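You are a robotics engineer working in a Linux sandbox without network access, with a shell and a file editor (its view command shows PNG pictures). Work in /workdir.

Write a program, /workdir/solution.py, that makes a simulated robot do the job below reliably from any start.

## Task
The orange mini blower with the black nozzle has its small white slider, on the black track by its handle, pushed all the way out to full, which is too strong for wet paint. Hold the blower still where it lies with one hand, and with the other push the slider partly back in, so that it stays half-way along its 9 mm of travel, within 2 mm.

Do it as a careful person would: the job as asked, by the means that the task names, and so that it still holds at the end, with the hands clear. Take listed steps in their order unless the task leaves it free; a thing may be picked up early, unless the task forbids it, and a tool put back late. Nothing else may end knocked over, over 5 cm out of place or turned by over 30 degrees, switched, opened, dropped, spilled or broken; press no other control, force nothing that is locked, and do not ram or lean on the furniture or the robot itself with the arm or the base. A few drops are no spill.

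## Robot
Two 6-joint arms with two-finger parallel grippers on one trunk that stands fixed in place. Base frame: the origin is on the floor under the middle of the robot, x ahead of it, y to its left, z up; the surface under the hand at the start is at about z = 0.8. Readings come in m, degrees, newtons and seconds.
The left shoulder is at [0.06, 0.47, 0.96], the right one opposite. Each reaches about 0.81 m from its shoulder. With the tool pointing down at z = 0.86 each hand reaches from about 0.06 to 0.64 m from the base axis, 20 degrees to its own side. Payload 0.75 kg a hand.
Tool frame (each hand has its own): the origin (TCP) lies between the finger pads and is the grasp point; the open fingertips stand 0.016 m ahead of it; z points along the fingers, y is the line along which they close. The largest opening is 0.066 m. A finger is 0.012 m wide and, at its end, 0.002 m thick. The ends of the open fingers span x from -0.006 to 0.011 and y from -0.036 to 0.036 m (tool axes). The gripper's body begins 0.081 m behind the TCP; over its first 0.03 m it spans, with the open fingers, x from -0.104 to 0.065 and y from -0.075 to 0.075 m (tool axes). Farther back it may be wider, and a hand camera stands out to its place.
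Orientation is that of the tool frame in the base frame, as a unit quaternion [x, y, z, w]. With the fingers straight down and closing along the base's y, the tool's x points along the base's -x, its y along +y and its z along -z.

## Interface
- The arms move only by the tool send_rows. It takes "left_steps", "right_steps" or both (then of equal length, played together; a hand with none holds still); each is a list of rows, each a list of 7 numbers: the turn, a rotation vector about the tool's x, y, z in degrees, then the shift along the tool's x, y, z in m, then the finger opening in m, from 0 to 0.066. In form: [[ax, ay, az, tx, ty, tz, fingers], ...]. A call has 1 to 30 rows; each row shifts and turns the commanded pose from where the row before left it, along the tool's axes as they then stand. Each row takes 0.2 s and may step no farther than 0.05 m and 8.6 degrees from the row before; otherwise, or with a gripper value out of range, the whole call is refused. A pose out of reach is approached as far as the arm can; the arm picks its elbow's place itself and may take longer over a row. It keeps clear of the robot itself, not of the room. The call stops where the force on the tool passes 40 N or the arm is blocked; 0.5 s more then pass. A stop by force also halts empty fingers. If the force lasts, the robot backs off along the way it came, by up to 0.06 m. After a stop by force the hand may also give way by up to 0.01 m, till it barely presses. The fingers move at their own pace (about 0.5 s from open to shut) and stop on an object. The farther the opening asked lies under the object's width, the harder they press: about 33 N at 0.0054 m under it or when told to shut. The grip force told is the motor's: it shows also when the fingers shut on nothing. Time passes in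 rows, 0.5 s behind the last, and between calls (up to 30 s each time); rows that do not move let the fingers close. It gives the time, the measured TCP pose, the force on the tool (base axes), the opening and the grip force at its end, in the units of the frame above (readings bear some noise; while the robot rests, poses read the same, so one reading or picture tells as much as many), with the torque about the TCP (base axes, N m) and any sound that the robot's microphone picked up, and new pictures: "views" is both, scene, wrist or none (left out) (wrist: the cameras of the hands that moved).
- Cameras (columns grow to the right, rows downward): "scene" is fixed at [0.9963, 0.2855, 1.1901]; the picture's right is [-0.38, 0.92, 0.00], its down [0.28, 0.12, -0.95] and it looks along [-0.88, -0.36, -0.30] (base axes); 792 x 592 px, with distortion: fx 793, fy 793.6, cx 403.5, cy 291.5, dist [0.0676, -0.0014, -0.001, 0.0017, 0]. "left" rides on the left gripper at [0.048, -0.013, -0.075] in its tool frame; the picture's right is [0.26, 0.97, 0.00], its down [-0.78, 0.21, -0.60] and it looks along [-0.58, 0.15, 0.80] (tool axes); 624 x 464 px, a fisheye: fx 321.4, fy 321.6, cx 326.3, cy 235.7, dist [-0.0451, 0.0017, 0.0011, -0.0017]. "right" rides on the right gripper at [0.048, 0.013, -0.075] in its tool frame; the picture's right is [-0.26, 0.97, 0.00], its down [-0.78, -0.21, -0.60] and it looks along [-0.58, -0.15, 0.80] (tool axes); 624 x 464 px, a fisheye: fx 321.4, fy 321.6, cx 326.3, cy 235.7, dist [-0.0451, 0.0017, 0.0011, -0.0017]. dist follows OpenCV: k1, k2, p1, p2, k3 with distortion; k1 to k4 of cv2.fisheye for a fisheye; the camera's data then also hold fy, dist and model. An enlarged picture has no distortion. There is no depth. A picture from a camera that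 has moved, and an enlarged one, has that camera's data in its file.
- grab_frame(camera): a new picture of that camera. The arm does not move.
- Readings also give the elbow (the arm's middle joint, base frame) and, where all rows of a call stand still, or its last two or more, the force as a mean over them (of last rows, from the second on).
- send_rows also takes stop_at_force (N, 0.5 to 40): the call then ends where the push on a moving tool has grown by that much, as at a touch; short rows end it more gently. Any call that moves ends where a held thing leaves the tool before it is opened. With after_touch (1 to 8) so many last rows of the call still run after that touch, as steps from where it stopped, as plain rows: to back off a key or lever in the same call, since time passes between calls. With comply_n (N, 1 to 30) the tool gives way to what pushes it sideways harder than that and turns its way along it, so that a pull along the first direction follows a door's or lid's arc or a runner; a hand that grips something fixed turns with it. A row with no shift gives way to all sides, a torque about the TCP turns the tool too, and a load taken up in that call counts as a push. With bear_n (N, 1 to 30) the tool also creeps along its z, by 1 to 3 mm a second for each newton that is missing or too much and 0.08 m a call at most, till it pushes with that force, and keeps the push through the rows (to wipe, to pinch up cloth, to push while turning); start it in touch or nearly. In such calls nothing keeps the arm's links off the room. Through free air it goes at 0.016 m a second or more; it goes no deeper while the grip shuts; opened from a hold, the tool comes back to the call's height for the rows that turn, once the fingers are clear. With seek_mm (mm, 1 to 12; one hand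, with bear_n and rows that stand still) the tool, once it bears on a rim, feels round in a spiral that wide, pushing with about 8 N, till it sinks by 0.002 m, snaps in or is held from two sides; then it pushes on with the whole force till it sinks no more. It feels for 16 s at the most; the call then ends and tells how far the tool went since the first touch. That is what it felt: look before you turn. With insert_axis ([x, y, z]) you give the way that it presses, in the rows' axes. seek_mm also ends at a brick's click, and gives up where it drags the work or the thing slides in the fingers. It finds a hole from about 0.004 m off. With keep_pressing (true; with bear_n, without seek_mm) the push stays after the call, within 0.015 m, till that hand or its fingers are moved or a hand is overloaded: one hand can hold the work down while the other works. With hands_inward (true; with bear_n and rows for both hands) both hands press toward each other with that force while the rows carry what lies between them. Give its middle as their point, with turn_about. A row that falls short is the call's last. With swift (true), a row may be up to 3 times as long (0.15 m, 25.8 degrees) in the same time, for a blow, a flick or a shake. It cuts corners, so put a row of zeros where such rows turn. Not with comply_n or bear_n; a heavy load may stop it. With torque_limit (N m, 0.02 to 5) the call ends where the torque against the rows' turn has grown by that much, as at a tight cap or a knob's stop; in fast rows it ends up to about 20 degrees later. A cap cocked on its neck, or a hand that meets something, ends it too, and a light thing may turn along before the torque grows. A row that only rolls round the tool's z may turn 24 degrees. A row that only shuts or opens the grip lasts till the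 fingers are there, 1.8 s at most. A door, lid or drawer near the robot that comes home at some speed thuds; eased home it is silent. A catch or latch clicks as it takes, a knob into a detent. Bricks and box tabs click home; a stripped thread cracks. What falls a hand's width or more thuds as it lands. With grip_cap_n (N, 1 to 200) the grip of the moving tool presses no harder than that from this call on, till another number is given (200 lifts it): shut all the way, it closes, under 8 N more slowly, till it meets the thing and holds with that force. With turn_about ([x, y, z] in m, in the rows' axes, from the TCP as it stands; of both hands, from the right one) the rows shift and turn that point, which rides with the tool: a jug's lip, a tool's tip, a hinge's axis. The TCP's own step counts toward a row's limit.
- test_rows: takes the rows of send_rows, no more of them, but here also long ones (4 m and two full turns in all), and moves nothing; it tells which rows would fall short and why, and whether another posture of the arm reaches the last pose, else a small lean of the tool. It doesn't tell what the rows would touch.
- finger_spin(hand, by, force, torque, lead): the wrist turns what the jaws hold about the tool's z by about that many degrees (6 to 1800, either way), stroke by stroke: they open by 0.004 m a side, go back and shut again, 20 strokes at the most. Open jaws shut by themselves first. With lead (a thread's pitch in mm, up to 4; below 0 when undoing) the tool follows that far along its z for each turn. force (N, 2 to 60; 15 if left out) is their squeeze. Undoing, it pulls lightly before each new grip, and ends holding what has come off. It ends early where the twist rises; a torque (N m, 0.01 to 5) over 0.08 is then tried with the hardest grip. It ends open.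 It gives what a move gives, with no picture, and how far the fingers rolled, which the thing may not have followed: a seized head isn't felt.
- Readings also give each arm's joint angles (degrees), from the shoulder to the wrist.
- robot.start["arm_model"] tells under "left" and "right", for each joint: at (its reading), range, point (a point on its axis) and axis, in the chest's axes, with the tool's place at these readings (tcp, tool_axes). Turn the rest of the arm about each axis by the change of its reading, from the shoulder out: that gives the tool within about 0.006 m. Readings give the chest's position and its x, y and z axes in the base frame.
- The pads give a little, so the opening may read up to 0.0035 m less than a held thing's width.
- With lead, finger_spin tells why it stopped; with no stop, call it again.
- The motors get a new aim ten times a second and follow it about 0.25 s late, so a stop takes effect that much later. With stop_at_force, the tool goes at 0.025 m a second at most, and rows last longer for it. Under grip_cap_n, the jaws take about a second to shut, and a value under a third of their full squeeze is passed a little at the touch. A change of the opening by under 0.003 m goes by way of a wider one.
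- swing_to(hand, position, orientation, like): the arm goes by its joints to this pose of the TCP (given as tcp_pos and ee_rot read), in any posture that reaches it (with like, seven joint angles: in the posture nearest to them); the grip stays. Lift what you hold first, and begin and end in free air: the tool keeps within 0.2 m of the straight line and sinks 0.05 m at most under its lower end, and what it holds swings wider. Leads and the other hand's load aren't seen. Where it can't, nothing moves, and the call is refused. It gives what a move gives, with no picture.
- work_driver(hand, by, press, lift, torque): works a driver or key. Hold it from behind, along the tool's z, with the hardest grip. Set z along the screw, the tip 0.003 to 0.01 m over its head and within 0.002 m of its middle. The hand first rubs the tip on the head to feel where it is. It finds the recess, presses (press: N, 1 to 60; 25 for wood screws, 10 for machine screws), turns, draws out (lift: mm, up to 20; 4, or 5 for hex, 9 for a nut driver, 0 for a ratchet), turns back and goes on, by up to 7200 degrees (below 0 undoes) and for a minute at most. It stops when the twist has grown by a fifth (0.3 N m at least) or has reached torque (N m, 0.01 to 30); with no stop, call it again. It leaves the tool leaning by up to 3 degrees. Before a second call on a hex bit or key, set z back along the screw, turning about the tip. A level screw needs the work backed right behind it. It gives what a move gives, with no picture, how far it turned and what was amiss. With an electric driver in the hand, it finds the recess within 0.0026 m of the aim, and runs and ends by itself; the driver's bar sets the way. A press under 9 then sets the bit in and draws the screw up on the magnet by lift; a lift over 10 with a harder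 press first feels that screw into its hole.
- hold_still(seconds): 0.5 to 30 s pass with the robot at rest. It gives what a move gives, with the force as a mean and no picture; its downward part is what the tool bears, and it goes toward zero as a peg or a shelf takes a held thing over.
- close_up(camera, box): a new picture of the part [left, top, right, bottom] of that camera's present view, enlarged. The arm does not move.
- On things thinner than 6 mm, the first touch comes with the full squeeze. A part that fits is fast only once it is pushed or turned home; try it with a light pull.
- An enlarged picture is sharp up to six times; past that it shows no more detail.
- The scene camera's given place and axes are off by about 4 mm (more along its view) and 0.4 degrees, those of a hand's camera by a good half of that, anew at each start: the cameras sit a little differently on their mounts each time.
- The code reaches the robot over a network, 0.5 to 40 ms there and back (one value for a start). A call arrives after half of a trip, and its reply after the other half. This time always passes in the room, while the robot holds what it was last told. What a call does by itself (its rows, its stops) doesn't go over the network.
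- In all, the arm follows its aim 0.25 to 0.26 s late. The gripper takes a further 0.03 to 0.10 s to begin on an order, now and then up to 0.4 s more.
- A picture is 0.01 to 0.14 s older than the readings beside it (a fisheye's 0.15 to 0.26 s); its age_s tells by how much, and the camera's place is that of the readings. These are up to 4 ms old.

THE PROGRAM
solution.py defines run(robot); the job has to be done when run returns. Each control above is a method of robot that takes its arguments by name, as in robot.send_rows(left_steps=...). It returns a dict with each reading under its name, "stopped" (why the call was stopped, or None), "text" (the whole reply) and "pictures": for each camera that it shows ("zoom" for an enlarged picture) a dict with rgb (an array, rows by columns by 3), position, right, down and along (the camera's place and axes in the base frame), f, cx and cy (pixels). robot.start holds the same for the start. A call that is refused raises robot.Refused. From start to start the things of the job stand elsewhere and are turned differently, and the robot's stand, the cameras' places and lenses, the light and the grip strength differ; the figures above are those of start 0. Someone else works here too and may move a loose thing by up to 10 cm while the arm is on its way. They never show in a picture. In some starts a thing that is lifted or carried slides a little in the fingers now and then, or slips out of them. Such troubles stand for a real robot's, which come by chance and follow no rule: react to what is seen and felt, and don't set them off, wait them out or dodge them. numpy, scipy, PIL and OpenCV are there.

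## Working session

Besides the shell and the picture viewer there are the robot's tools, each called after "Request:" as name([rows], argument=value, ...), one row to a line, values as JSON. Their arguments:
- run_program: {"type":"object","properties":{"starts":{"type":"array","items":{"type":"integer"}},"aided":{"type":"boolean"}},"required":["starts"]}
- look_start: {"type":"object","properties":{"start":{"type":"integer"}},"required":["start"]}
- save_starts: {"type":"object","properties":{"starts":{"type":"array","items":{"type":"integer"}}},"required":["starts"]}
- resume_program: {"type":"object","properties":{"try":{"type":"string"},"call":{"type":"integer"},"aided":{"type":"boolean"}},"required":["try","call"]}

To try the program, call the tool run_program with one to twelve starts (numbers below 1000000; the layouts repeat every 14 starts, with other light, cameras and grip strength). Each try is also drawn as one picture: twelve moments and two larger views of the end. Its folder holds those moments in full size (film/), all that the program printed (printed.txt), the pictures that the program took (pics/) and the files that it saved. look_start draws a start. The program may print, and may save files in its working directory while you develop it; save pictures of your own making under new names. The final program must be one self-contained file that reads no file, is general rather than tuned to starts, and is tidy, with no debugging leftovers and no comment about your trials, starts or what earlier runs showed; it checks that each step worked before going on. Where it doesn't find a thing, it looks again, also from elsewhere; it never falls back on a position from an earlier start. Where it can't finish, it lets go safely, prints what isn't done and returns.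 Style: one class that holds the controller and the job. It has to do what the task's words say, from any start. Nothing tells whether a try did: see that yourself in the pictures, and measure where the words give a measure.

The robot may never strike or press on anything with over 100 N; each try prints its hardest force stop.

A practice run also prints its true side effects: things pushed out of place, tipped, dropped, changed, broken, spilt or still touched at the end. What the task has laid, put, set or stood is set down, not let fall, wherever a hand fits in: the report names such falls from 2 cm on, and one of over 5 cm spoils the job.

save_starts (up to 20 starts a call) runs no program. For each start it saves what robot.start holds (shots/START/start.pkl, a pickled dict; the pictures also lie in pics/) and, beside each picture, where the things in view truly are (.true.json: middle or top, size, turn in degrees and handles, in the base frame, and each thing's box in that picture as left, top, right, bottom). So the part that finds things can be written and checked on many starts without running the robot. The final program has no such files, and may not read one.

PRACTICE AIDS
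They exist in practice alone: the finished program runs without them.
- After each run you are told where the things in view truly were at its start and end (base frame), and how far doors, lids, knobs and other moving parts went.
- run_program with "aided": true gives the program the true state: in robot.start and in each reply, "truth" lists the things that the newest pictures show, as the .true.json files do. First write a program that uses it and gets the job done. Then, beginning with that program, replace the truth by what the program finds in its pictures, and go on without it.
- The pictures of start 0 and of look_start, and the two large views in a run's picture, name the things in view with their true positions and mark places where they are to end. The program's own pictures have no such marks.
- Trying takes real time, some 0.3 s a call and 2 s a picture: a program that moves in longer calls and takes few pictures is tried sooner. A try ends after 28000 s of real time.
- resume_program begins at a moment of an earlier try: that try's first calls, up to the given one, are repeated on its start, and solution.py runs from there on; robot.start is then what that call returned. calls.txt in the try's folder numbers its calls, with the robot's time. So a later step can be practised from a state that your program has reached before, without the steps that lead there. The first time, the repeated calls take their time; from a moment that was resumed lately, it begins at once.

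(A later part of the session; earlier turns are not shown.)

```bash
cd /workdir && cp core.py solution.py && wc -l solution.py && cat solution.py
```

```text
1002 solution.py
"""Set the mini blower's slider to half-way.

One hand grips the blower by its nozzle where it lies. The other sets an open fingertip behind the slider and
pushes by closing that finger, which moves far more finely than the arm. Both are steered by their own cameras:
the outlines of the blower and of the fingers are fitted to each picture.

Lengths are in metres, poses are 4 x 4 matrices. The blower's frame has its origin under the middle of the drum,
x along the slider's way out (toward the handle) and z up.
"""
from collections import namedtuple
from itertools import product
from statistics import median_high

import cv2
import numpy as np
from numpy.linalg import inv, norm
from scipy import ndimage
from scipy.spatial import ConvexHull, KDTree
from scipy.spatial.transform import Rotation

MM = 0.001
UP = np.array([0.0, 0.0, 1.0])
HANDS = ("left", "right")
TABLE_Z = 0.8
TABLE_SPOTS = [(0.4, 0.0), (0.4, -0.2), (0.4, 0.2), (0.6, 0.0)]  # where the hands look when they search

TRAVEL = 9 * MM
GOAL = TRAVEL / 2
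TOLERANCE = 2 * MM
SLIDER_SHUT = np.array([38.1, 27.9, 41.9]) * MM  # the slider's middle when it is all the way in
SLIDER_HALF = np.array([6.1, 5.6, 4.0]) * MM
NOZZLE_Y, NOZZLE_Z = 18 * MM, 22.8 * MM

ATTEMPTS = 6
FULLY_OPEN = 0.066
TIP_Z = 0.016
GRIP_N = 12
PUSH_N = 8  # a slider that needs more isn't forced
LOOK_FROM = 0.1  # how far from its stance a hand first looks at the blower
STANDOFF = 4 * MM  # between the open fingertip and the slider before the push
BITE = 4.5 * MM  # how far below its top the fingertip meets the slider
NUDGE = 1.2 * MM  # the most that the slider is pushed between two looks
SAG = np.radians([0, 0.25, 0.03, 0, 0, 0])  # how far the arm's weight makes each joint trail its command
SLACK = np.radians([0.08, 0.65, 0.28, 0, 0, 0])  # how far friction holds it off that place, either way

ORANGE, DARK, WHITE = range(3)
Part = namedtuple("Part", "colour points planes")  # a convex body
Fit = namedtuple("Fit", "pose share length")  # share and length of the outline that the picture confirms
Stance = namedtuple("Stance", "pose opening cost")  # a hand's pose in the blower's frame
Sighting = namedtuple("Sighting", "picture view setting")  # view: the blower's pose in the camera's frame
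Arm = namedtuple("Arm", "shoulder upper fore hand")


# ---------------------------------------------------------------- geometry

def pose(rotation=None, shift=(0, 0, 0)):
    matrix = np.eye(4)
    matrix[:3, 3] = shift
    if rotation is not None:
        matrix[:3, :3] = rotation
    return matrix


def turn(rotvec):
    return Rotation.from_rotvec(rotvec).as_matrix()


def turn_of(matrix):
    return Rotation.from_matrix(matrix[:3, :3]).as_rotvec()


def place(matrix, points):
    return np.asarray(points) @ matrix[:3, :3].T + matrix[:3, 3]


def unit(vector):
    return vector / norm(vector)


def excess(value, free, scale):
    """A cost that is nothing up to `free` and 1 at `scale` beyond it."""
    return np.maximum(0, (value - free) / scale) ** 2


def lack(value, enough, scale):
    return excess(enough, value, scale)


# ---------------------------------------------------------------- shapes

def convex(colour, points):
    hull = ConvexHull(points)
    return Part(colour, hull.points[hull.vertices], np.unique(hull.equations.round(7), axis=0))


def moved(part, matrix):
    return Part(part.colour, place(matrix, part.points), part.planes @ inv(matrix))


def ring(radius, height, count=48):
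    angle = np.arange(count) * 2 * np.pi / count
    return np.c_[radius * np.cos(angle), radius * np.sin(angle), np.full(count, height)]


def rounded(corners, radius):
    ball = np.vstack([ring(np.cos(a), np.sin(a), 12) for a in np.radians(range(-90, 91, 30))])
    return (np.asarray(corners)[:, None] + radius * ball).reshape(-1, 3)


def rounded_box(middle, half, radius):
    return rounded(np.array(list(product((-1, 1), repeat=3))) * (np.array(half) - radius) + middle, radius)


def nozzle_radius(x):
    return np.interp(x, [-107.2 * MM, -40 * MM], [8.2 * MM, 15.3 * MM])


def blower_body():
    """Drum, grille, nozzle, track and the pieces of the handle."""
    drum = [ring(r, z) for r, z in ((32.8, 0), (37, 2.9), (37, 41.7), (35.6, 43.9), (28, 46.6))]
    nozzle = [ring(nozzle_radius(x), x, 24)[:, [2, 0, 1]] + [0, NOZZLE_Y, NOZZLE_Z] for x in (-0.1072, -0.04, -0.02)]
    handle = [(x, y, 22.9) for x, y in ((22, 28.6), (55.3, 30.7), (64.6, 24.7), (72, 0), (72.6, -20.2),
                                        (61.7, -27.4), (42, -28.5), (22, -26.1))]
    return [convex(ORANGE, np.vstack(drum) * MM),
            convex(DARK, np.vstack([ring(26.7, 46.65), [0, 0, 46.6]]) * MM),
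            convex(DARK, np.vstack(nozzle)),
            convex(DARK, rounded_box([44.1, 27.9, 31.7], [14.8, 7.8, 6], 2.8) * MM),
            *(convex(ORANGE, rounded(ends, 7.3) * MM) for ends in zip(handle, handle[1:]))]


BODY = blower_body()
HULL = convex(ORANGE, np.vstack([part.points for part in BODY]))
SLIDER = convex(WHITE, rounded_box(SLIDER_SHUT, SLIDER_HALF, 1.6 * MM))
SLIDER_SWEEP = convex(WHITE, np.vstack([SLIDER.points, SLIDER.points + [TRAVEL, 0, 0]]))


def slider_at(setting):
    return moved(SLIDER, pose(shift=[setting, 0, 0]))


def finger_section(z, side, opening, margin=0.0):
    """The corners of a finger's cross-section at the tool's z; the two on the gripping face come first."""
    tip, root = np.array([-1.8, 8.1, 0.1, 1.75]), np.array([-14.3, 15.4, 3.4, 17.1])
    x0, x1, y0, y1 = (tip + (root - tip) * (TIP_Z - z) / 0.036) * MM + margin * np.array([-1, 1, -1, 1])
    return np.array([[x, side * (opening / 2 + y), z + margin] for y in (y0, y1) for x in (x0, x1)])


def fingers(opening, margin=0.0):
    return [convex(DARK, np.vstack([finger_section(z, side, opening, margin) for z in (TIP_Z, -0.05)]))
            for side in (1, -1)]


def finger_balls(opening):
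    """Balls (x, y, z, radius) round both fingers, in the tool's frame."""
    one = np.array([[0, 1, 15, 2], [6.5, 1, 15, 2], [2, 3, 6, 7], [1, 7, -9, 12], [0, 12, -29, 19],
                    [-14, 13, -50, 19], [10, 13, -50, 19], [0, 13, -70, 22]]) * MM + [0, opening / 2, 0, 0]
    return np.vstack([one, one * [1, -1, 1, 1]])


CAMERA_BALL = MM * np.array([48, 0, -86, 26])
HAND_BALLS = np.vstack([CAMERA_BALL, MM * np.array(
    [[x, y, -95, 20] for x in (-18, 18) for y in (-62, -31, 0, 31, 62)]
    + [[-85, -12, -116, 32], [-85, 12, -116, 32], [-48, 0, -128, 30]]
    + [[0, 0, -130, 38], [0, 0, -165, 33], [0, 0, -200, 36]])])


def placed_balls(matrix, balls):
    return np.c_[place(matrix, balls[:, :3]), balls[:, 3]]


def hand_balls(tool, opening):
    return placed_balls(tool, np.vstack([finger_balls(opening), HAND_BALLS]))


def clearance(balls, others):
    apart = norm(balls[..., :, None, :3] - others[..., None, :, :3], axis=-1)
    return (apart - balls[..., :, None, 3] - others[..., None, :, 3]).min(axis=(-1, -2))


def clearance_from(part, balls):
    return ((balls[:, :3] @ part.planes[:, :3].T + part.planes[:, 3]).max(1) - balls[:, 3]).min()


# ---------------------------------------------------------------- pictures

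def camera_pose(picture):
    return pose(np.array([picture["right"], picture["down"], picture["along"]]).T, picture["position"])


def project(picture, points):
    """The pixels of points given in the camera's frame."""
    points, k = np.atleast_2d(points), picture.get("dist")
    if k is not None and picture.get("model") == "fisheye":
        radius = norm(points[:, :2], axis=1) + 1e-12
        angle = np.arctan2(radius, points[:, 2])
        flat = points[:, :2] * (angle * np.polyval([*k[3::-1], 1], angle ** 2) / radius)[:, None]
    else:
        flat = points[:, :2] / np.maximum(points[:, 2:], MM)
        if k is not None:
            r2 = (flat ** 2).sum(1, keepdims=True)
            skew = np.array([k[3], k[2]])
            radial = 1 + k[0] * np.minimum(r2, 1) + k[1] * np.minimum(r2, 1) ** 2
            flat = flat * (radial + 2 * (flat @ skew)[:, None]) + r2 * skew
    return flat * [picture["f"], picture.get("fy", picture["f"])] + [picture["cx"], picture["cy"]]


def in_picture(picture, pixels):
    return ((pixels > 3) & (pixels < np.array(picture["rgb"].shape[1::-1]) - 4)).all(-1)


def sample(image, pixels):
    return cv2.remap(image, np.clip(pixels, -1, 9999).astype(np.float32), None, cv2.INTER_LINEAR,
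                     borderMode=cv2.BORDER_REPLICATE)


def prepared(picture, covers=()):
    """Adds how orange, dark and white each pixel is, and the parts (camera's frame) that hide things in it."""
    r, g, b = cv2.GaussianBlur(np.asarray(picture["rgb"], np.float32), (0, 0), 0.8).transpose(2, 0, 1)
    cues = np.dstack([2.5 * (r - g) / (r + g + 30), -0.9 * np.log(r + 30), np.log(b + 60)])
    return {**picture, "cues": cues, "covers": covers}


def pixels_per_metre(picture, view):
    return picture["f"] / norm(view[:3, 3])


def ray_entry(part, eye, rays):
    """How far each unit ray runs before it enters the part."""
    middle = part.points.mean(0)
    near = norm(np.cross(rays, middle - eye), axis=1) < norm(part.points - middle, axis=1).max()
    slope = rays[near] @ part.planes[:, :3].T + 1e-12
    run = -(part.planes[:, :3] @ eye + part.planes[:, 3]) / slope
    enter, leave = np.where(slope < 0, run, 0).max(1), np.where(slope >= 0, run, np.inf).min(1)
    entry = np.full(len(rays), np.inf)
    entry[near] = np.where(enter < leave, enter, np.inf)
    return entry


def outline(picture, view, parts, others, spacing):
    """Visible points of the parts' outlines, with their outward normals in the picture and their colours.

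    `view` takes the parts' frame to the camera's; `others` are further parts that may hide them.
    """
    points, normals, owner = [], [], []
    for index, part in enumerate(parts):
        pixels = project(picture, place(view, part.points))
        first = cv2.convexHull(pixels.astype(np.float32), returnPoints=False)[:, 0]
        second = np.roll(first, -1)
        sides = pixels[second] - pixels[first]
        lengths = norm(sides, axis=1) + 1e-9
        starts = np.r_[0, np.cumsum(lengths)]
        count = min(int(starts[-1] / (spacing * pixels_per_metre(picture, view))) + 1, 10000)
        stations = np.linspace(0, starts[-1], count, endpoint=False)
        side = np.searchsorted(starts, stations, side="right") - 1
        along = ((stations - starts[side]) / lengths[side])[:, None]
        points.append(part.points[first[side]] * (1 - along) + part.points[second[side]] * along)
        normals.append(sides[side, ::-1] * [1, -1] / lengths[side, None])
        owner.append(np.full(len(side), index))
    inside = in_picture(picture, project(picture, place(view, np.concatenate(points))))
    points, normals, owner = (np.concatenate(pieces)[inside] for pieces in (points, normals, owner))
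    eye = inv(view)[:3, 3]
    distance = norm(points - eye, axis=1)
    bodies = [*parts, *others, *(moved(cover, inv(view)) for cover in picture["covers"])]
    entries = np.array([ray_entry(body, eye, (points - eye) / distance[:, None]) for body in bodies])
    entries[owner, np.arange(len(owner))] = np.inf
    colours = np.array([body.colour for body in bodies])
    blends_in = np.isfinite(entries.min(0)) & (colours[entries.argmin(0)] == colours[owner])
    shown = (entries.min(0) > distance - 0.8 * MM) & ~blends_in
    return points[shown], normals[shown], colours[owner][shown]


def find_edges(picture, pixels, normals, colours, reach):
    """Where, along each normal, the part's colour ends (in pixels), and how clearly (0 to 1)."""
    offsets, rows = np.arange(-reach - 3.0, reach + 4), np.arange(len(pixels))
    profile = sample(picture["cues"], pixels[:, None] + offsets[:, None] * normals[:, None])[rows, :, colours]
    drop, offsets = (profile[:, :-4] + profile[:, 1:-3] - profile[:, 3:-1] - profile[:, 4:]) / 2, offsets[2:-2]
    best = (drop * (1 - 0.4 * np.abs(offsets) / reach))[:, 1:-1].argmax(1) + 1
    before, peak, after = (drop[rows, best + step] for step in (-1, 0, 1))
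    fraction = np.clip((before - after) / np.minimum(2 * (before - 2 * peak + after), -1e-6), -1, 1)
    return offsets[best] + fraction, np.clip((peak - 0.1) / 0.25, 0, 1)


def edge_rates(picture, view, points, normals):
    """How many pixels each outline point moves along its normal for a metre along each of the parts' axes."""
    pixels = project(picture, place(view, points))
    return np.stack([((project(picture, place(view, points + 1e-5 * axis)) - pixels) * normals).sum(1) / 1e-5
                     for axis in np.eye(3)], axis=1)


def best_shift(picture, view, edge, shifts):
    """Of these shifts of an outline, the one that lays it on the clearest edges."""
    points, normals, colours = edge
    width = max(1.5, 0.7 * MM * pixels_per_metre(picture, view))
    cue = cv2.GaussianBlur(picture["cues"][..., colours[0]], (0, 0), 0.4 * width)
    pixels = project(picture, place(view, (shifts[:, None] + points).reshape(-1, 3))).reshape(len(shifts), -1, 2)
    drop = sample(cue, pixels - width * normals) - sample(cue, pixels + width * normals)
    return shifts[np.clip(drop, 0, 0.4).mean(1).argmax()]


def refine_shift(picture, view, edge, shift, axes):
    """Improves a shift along the given axes; also tells which outline points the picture confirms."""
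    points, normals, colours = edge
    slack = max(1.0, 0.3 * MM * pixels_per_metre(picture, view))
    rates = edge_rates(picture, view, points + shift, normals) @ axes.T
    for _ in range(6):
        pixels = project(picture, place(view, points + shift))
        miss, clarity = find_edges(picture, pixels, normals, colours, int(4 * slack))
        weighted = rates.T * clarity / (1 + (miss / slack) ** 2)
        shift = shift + np.linalg.solve(weighted @ rates + np.eye(len(axes)) / MM ** 2, weighted @ miss) @ axes
    return shift, (clarity > 0.1) & (np.abs(miss) < 1.5 * slack)


def fit_fingers(picture, mount, opening):
    """Corrects `mount`, the tool's pose in its camera's frame, by the fingertips in the picture."""
    edge = outline({**picture, "covers": []}, mount, fingers(opening), [], 1.2 * MM)
    edge = [column[edge[0][:, 2] > -0.015] for column in edge]
    sides = [edge[0][:, 1] > 0, edge[0][:, 1] < 0]
    if min(side.sum() for side in sides) < 25:
        return Fit(mount, 0.0, 0.0)
    shift = best_shift(picture, mount, edge, np.mgrid[-9:9.1:0.9, -9:9.1:0.9, -10:10.1:1].reshape(3, -1).T * MM)
    shift, confirmed = refine_shift(picture, mount, edge, shift, np.eye(3))
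    return Fit(mount @ pose(shift=shift), min(confirmed[side].mean() for side in sides), confirmed.sum() * 1.2 * MM)


def fit_blower(picture, view):
    """Improves `view`, the blower's pose in the camera's frame, seeking its edges ever more narrowly."""
    guess, spacing = view, 1.5 * MM
    prior = np.diag(np.array([0.06, 0.06, 0.15, 0.02, 0.02, 0.01]) ** -2.0)
    for reach_mm in (9, 8, 6, 5, 4, 3, 3, 2, 1.5):
        points, normals, colours = outline(picture, view, BODY, [SLIDER_SWEEP], spacing)
< truncated lines 333-709 >
...p.degrees(swing), *turn(-i * swing) @ shift, self.opening[hand]] for i in range(count)]

    def send(self, hand, rows, **options):
        """Plays the rows and lets the hand come to rest."""
        rows = np.array(rows + [[0] * 6 + [self.opening[hand]]] * 2, float).tolist()
        for first in range(0, len(rows), 30):
            try:
                self.readings = self.robot.send_rows(**{f"{hand}_steps": rows[first:first + 30]}, **options)
                stopped = self.readings["stopped"]
            except self.robot.Refused as refusal:
                stopped = refusal
            if stopped:
                self.command[hand] = self.tool(hand)
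                raise RuntimeError(f"the {hand} hand was stopped ({stopped})")

    def follow(self, hand, path):
        """Moves through tool poses. A joint that starts off or turns back is hurried through its slack."""
        course = joints_of(self.arms[hand], np.array([self.tool(hand), *path]))
        lead, rows = self.lead(hand), []
        for joints, change in zip(course[1:], np.diff(course, axis=0)):
            hurried = lead + 3 * change * (SLACK > 0)
            lead = np.clip(hurried, np.minimum(SAG - SLACK, lead), np.maximum(SAG + SLACK, lead))
            rows += self.rows_to(hand, joints + lead)
        self.send(hand, rows)

    def swing(self, hand, target):
        arm, start = self.arms[hand], self.tool(hand)
        turning = np.abs(joints_of(arm, target) - self.joints(hand)).max()
        count = int(max(norm(target[:3, 3] - start[:3, 3]) / 0.025, np.degrees(turning) / 7)) + 1
        self.follow(hand, swing_path(arm, start, target, count))

    def glide(self, hand, step, pace=8 * MM):
        """Moves straight by `step`, given in the tool's frame."""
        count = int(max(norm(step[:3, 3]) / pace, np.degrees(norm(turn_of(step))) / 3)) + 1
        parts = np.linspace(0, 1, count + 1)[1:]
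        self.follow(hand, [self.tool(hand) @ pose(turn(part * turn_of(step)), part * step[:3, 3]) for part in parts])

    def relax(self, hand):
        """Takes the strain off the joints, so that the hand stays where it is and doesn't creep on."""
        lead = self.lead(hand)
        self.send(hand, self.rows_to(hand, self.joints(hand) + lead + np.clip(SAG - lead, -SLACK, SLACK)))

    def set_fingers(self, hand, opening):
        """Opens or closes the fingers slowly."""
        count = int(abs(opening - self.opening[hand]) / (6 * MM)) + 1
        widths = np.clip(np.linspace(self.opening[hand], opening, count + 1)[1:], 0, FULLY_OPEN)
        self.opening[hand] = widths[-1]
        self.send(hand, [[0] * 6 + [width] for width in widths])

    def park(self, hand, roll=None):
        self.swing(hand, parked(self.arms[hand], self.joints(hand)[5] if roll is None else roll))

    def back_away(self, hand):
        """Eases a grip before it opens, and draws the hand back the way it came."""
        if self.opening[hand] == 0:
            self.opening[hand] = self.width(hand)
            for play in (0, 3.5 * MM):
                self.set_fingers(hand, self.opening[hand] + play)
        self.set_fingers(hand, self.stance[hand].opening)
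        now = inv(self.blower_for[hand]) @ self.tool(hand)
        above = now[2, 3] - self.stance[hand].pose[2, 3]
        self.glide(hand, inv(now) @ backed_off(now, max(LOOK_FROM - above, 0)))
        del self.at_blower[hand]

    def withdraw(self, hand):
        if hand in self.at_blower:
            self.back_away(hand)
        self.opening[hand] = FULLY_OPEN
        self.park(hand)

    def clear_hands(self):
        try:
            self.withdraw(self.pusher)
        finally:
            self.withdraw(self.holder)

    # ------------------------------------------------------------ looking

    def covers(self, camera):
        """The fingers that may be in a camera's way, in its frame."""
        if camera not in HANDS:
            return []
        tools = {camera: self.mount[camera]}
        if camera == self.pusher and camera in self.at_blower:
            tools[self.holder] = self.mount[camera] @ inv(self.at_blower[camera]) @ self.at_blower[self.holder]
        return [moved(finger, tool) for hand, tool in tools.items() for finger in fingers(self.width(hand), MM)]

    def close_up(self, camera, points):
        """An enlarged picture round points given in the camera's frame."""
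        size = np.array(self.lenses[camera]["rgb"].shape[1::-1])
        pixels = project(self.lenses[camera], points)
        first = np.clip(pixels.min(0) - 15, 0, size - 80)
        last = np.clip(pixels.max(0) + 15, first + 80, size)
        box = [int(edge) for edge in (*first, *last)]
        return prepared(self.robot.close_up(camera=camera, box=box)["pictures"]["zoom"], self.covers(camera))

    def calibrate(self, hand):
        """Finds how the hand's camera sits to its fingertips, which have to stand out against the table."""
        ends = np.vstack([finger_section(z, side, FULLY_OPEN, 3 * MM) for z in (TIP_Z, -0.005) for side in (1, -1)])
        for spot in TABLE_SPOTS:
            self.swing(hand, facing(self.arms[hand], spot))
            fit = fit_fingers(self.close_up(hand, place(self.mount[hand], ends)), self.mount[hand], self.width(hand))
            if fit.share > 0.6:
                self.mount[hand] = fit.pose
                self.calibrated.add(hand)
                return
        raise RuntimeError(f"the {hand} hand's camera can't make out its fingertips")

    def search(self, camera):
        """A sighting of the blower anywhere in that camera's picture, or None."""
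        picture = prepared(self.robot.grab_frame(camera=camera)["pictures"][camera], self.covers(camera))
        rough = search_blower(picture).pose
        if rough is None:
            return None
        zoom = self.close_up(camera, place(rough, HULL.points))
        fit = track_blower(zoom, rough)
        return Sighting(picture, fit.pose, read_slider(zoom, fit.pose, self.setting)) if convincing(fit) else None

    def survey(self):
        """Finds the blower and reads its slider with all three cameras; gives their sightings."""
        sightings = list(filter(None, [self.search("scene")]))
        for hand in HANDS:
            if hand not in self.calibrated:
                self.calibrate(hand)
            for spot in [lying_pose(sightings[0])[:2, 3]] if sightings else TABLE_SPOTS:
                self.swing(hand, facing(self.arms[hand], spot))
                sighting = self.search(hand)
                if sighting:
                    sightings.append(sighting)
                    break
        if not sightings:
            raise RuntimeError("no camera shows the blower")
        self.blower = lying_pose(sightings[0])
        self.blower_for = dict.fromkeys(HANDS, self.blower)
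        self.setting = median_high([self.setting, *(one.setting for one in sightings if one.setting is not None)])
        return sightings

    def look(self, hand):
        """Finds where a hand near the blower stands to it; gives the picture and the view."""
        self.at_blower[hand] = inv(self.blower_for[hand]) @ self.tool(hand)
        view = self.mount[hand] @ inv(self.at_blower[hand])
        wanted = [BODY[0], BODY[2]] if hand == self.holder else [BODY[1], *BODY[3:]]
        picture = self.close_up(hand, place(view, np.vstack([part.points for part in wanted])))
        fit = track_blower(picture, view)
        if not convincing(fit):
            raise RuntimeError(f"the blower isn't where the {hand} hand last saw it")
        self.at_blower[hand] = inv(fit.pose) @ self.mount[hand]
        self.blower_for[hand] = self.tool(hand) @ inv(self.at_blower[hand])
        return picture, fit.pose

    # ------------------------------------------------------------ planning

    def weigh_stances(self, clutter):
        """Lists all stances, the dearer the nearer they come to other things or to one that has failed."""
        failed = [inv(self.blower) @ tool for tool in self.failures]
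        self.holds, self.pushes = (
            [one._replace(cost=one.cost + crowding(one, clutter) + 2 * sum(alike(one.pose, tool) for tool in failed))
             for one in stances] for stances in (hold_stances(), push_stances(self.setting)))

    def plan(self, roles, holds, pushes):
        """Chooses which hand holds and which pushes, and how each stands."""
        plans = [(*best_pair((self.arms[holder], self.blower_for[holder], holds),
                             (self.arms[pusher], self.blower_for[pusher], pushes)), holder, pusher)
                 for holder, pusher in roles]
        _, hold, push, holder, pusher = min(plans, key=lambda plan: plan[0])
        if hold is None:
            raise RuntimeError("the two hands can't both reach the blower")
        self.holder, self.pusher, self.stance = holder, pusher, {holder: hold, pusher: push}

    def near_stance(self, hand, stances):
        return [stance for stance in stances if alike(stance.pose, self.stance[hand].pose)]

    # ------------------------------------------------------------ the steps

    def get_ready(self, hand):
        """Parks a hand with its wrist rolled as its stance needs it."""
        self.park(hand, joints_of(self.arms[hand], self.blower @ first_look(self.stance[hand].pose))[5])

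    def arrive(self, hand):
        """Brings a hand to where it sees the blower, and learns how far that arm's readings are off."""
        self.get_ready(hand)
        self.at_blower[hand] = first_look(self.stance[hand].pose)
        self.swing(hand, self.blower @ self.at_blower[hand])
        sighting = self.search(hand)
        if sighting is None:
            raise RuntimeError(f"the {hand} hand doesn't see the blower")
        seen = self.tool(hand) @ inv(self.mount[hand]) @ sighting.view
        change = inv(self.blower) @ seen
        if norm(change[:3, 3]) > 0.035 or norm(turn_of(change)) > np.radians(14):
            raise RuntimeError("the blower has been moved")
        self.blower_for[hand], self.at_blower[hand] = seen, inv(seen) @ self.tool(hand)

    def come_down(self, hand):
        """Nears the stance in stages, with a look after each."""
        for distance in (0.05, 0.022, 0.008):
            self.glide(hand, inv(self.at_blower[hand]) @ backed_off(self.stance[hand].pose, distance))
            self.look(hand)

    def settle(self, hand, miss_of, limits):
        """Corrects the hand's place till the miss lies within the limits."""
        for _ in range(20):
            miss, correction = miss_of(self.at_blower[hand])
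            if (np.abs(miss) < limits).all():
                self.relax(hand)
                return
            self.glide(hand, pose(shift=0.7 * correction @ self.at_blower[hand][:3, :3]), pace=3 * MM)
            self.look(hand)
        raise RuntimeError(f"the {hand} hand didn't settle at its place")

    def nozzle_miss(self, tool):
        """How far the holding hand is off along its own axes, and the same along the blower's."""
        correction = self.stance[self.holder].pose[:3, 3] - tool[:3, 3]
        return correction @ tool[:3, :3], correction

    def take_hold(self):
        hand = self.holder
        self.get_ready(self.pusher)
        self.arrive(hand)
        self.plan([(hand, self.pusher)], self.near_stance(hand, self.holds), self.pushes)
        self.opening[hand] = self.stance[hand].opening
        self.come_down(hand)
        self.settle(hand, self.nozzle_miss, np.array([3, 1.3, 2]) * MM)
        self.set_fingers(hand, self.nozzle_width() + 4 * MM)
        self.opening[hand] = 0
        self.send(hand, [[0] * 7] * 3, grip_cap_n=GRIP_N)
        self.look(hand)
        self.check_hold()

    def nozzle_width(self):
        return 2 * nozzle_radius(self.at_blower[self.holder][0, 3])

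    def check_hold(self):
        if abs(self.width(self.holder) - self.nozzle_width()) > 7 * MM:
            raise RuntimeError("the nozzle isn't between the fingers")

    def reach_slider(self):
        hand = self.pusher
        held = self.stance[self.holder]._replace(pose=self.at_blower[self.holder])
        self.arrive(hand)
        self.plan([(self.holder, hand)], [held], self.near_stance(hand, self.pushes))
        self.come_down(hand)

    def push_slider(self):
        """Sets the open fingertip behind the slider and pushes; anew if it comes near the slider's edge."""
        for _ in range(3):
            self.settle(self.pusher, lambda tool: slider_miss(tool, self.setting), np.array([2.5, 2, 1.3]) * MM)
            if self.close_finger():
                return
            self.set_fingers(self.pusher, FULLY_OPEN)
            self.look(self.pusher)
        raise RuntimeError("the fingertip doesn't stay on the slider")

    def close_finger(self):
        """Closes the finger little by little and reads the slider after each step; tells if it reached the goal."""
        hand = self.pusher
        for _ in range(20):
            setting = read_slider(*self.look(hand), self.setting)
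            if setting is None:
                raise RuntimeError("the slider can't be made out")
            self.setting = setting
            if setting < GOAL + NUDGE / 2:
                return True
            self.check_hold()
            tool, width, nudge = self.at_blower[hand], self.width(hand), min(0.8 * (setting - GOAL), NUDGE)
            if np.isinf(free_run(tool, width, setting - nudge, -MM)):
                return False
            run = max(free_run(tool, width, setting, MM), nudge * abs(closing_way(tool)[0]))
            run = min(run, free_run(tool, width, GOAL - 0.7 * TOLERANCE, MM))  # too far, whatever the reading says
            if run <= 0 or self.readings[f"{hand}_finger_force"] > PUSH_N:
                break
            self.set_fingers(hand, self.opening[hand] - 2 * run)
        raise RuntimeError("the slider doesn't follow the finger")

    def run(self):
        for attempts_left in range(ATTEMPTS, -1, -1):
            try:
                self.clear_hands()
                sightings = self.survey()
                if self.setting < GOAL + 0.7 * TOLERANCE or not attempts_left:
                    break
                self.weigh_stances(find_clutter(sightings))
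                self.plan([HANDS, HANDS[::-1]], self.holds, self.pushes)
                self.take_hold()
                self.reach_slider()
                self.push_slider()
            except (RuntimeError, self.robot.Refused) as trouble:
                print(f"Trouble: {trouble}.")
                self.failures += [self.blower @ self.stance[hand].pose for hand in list(self.at_blower)[-1:]]
        verdict = "Done" if abs(self.setting - GOAL) < TOLERANCE else "Not done"
        print(f"{verdict}: the slider is {self.setting / MM:.1f} mm out; half-way is {GOAL / MM:.1f} mm.")
        for hand in self.at_blower:
            print(f"Not done: the {hand} hand couldn't be drawn clear.")


def run(robot):
    SliderJob(robot).run()
```

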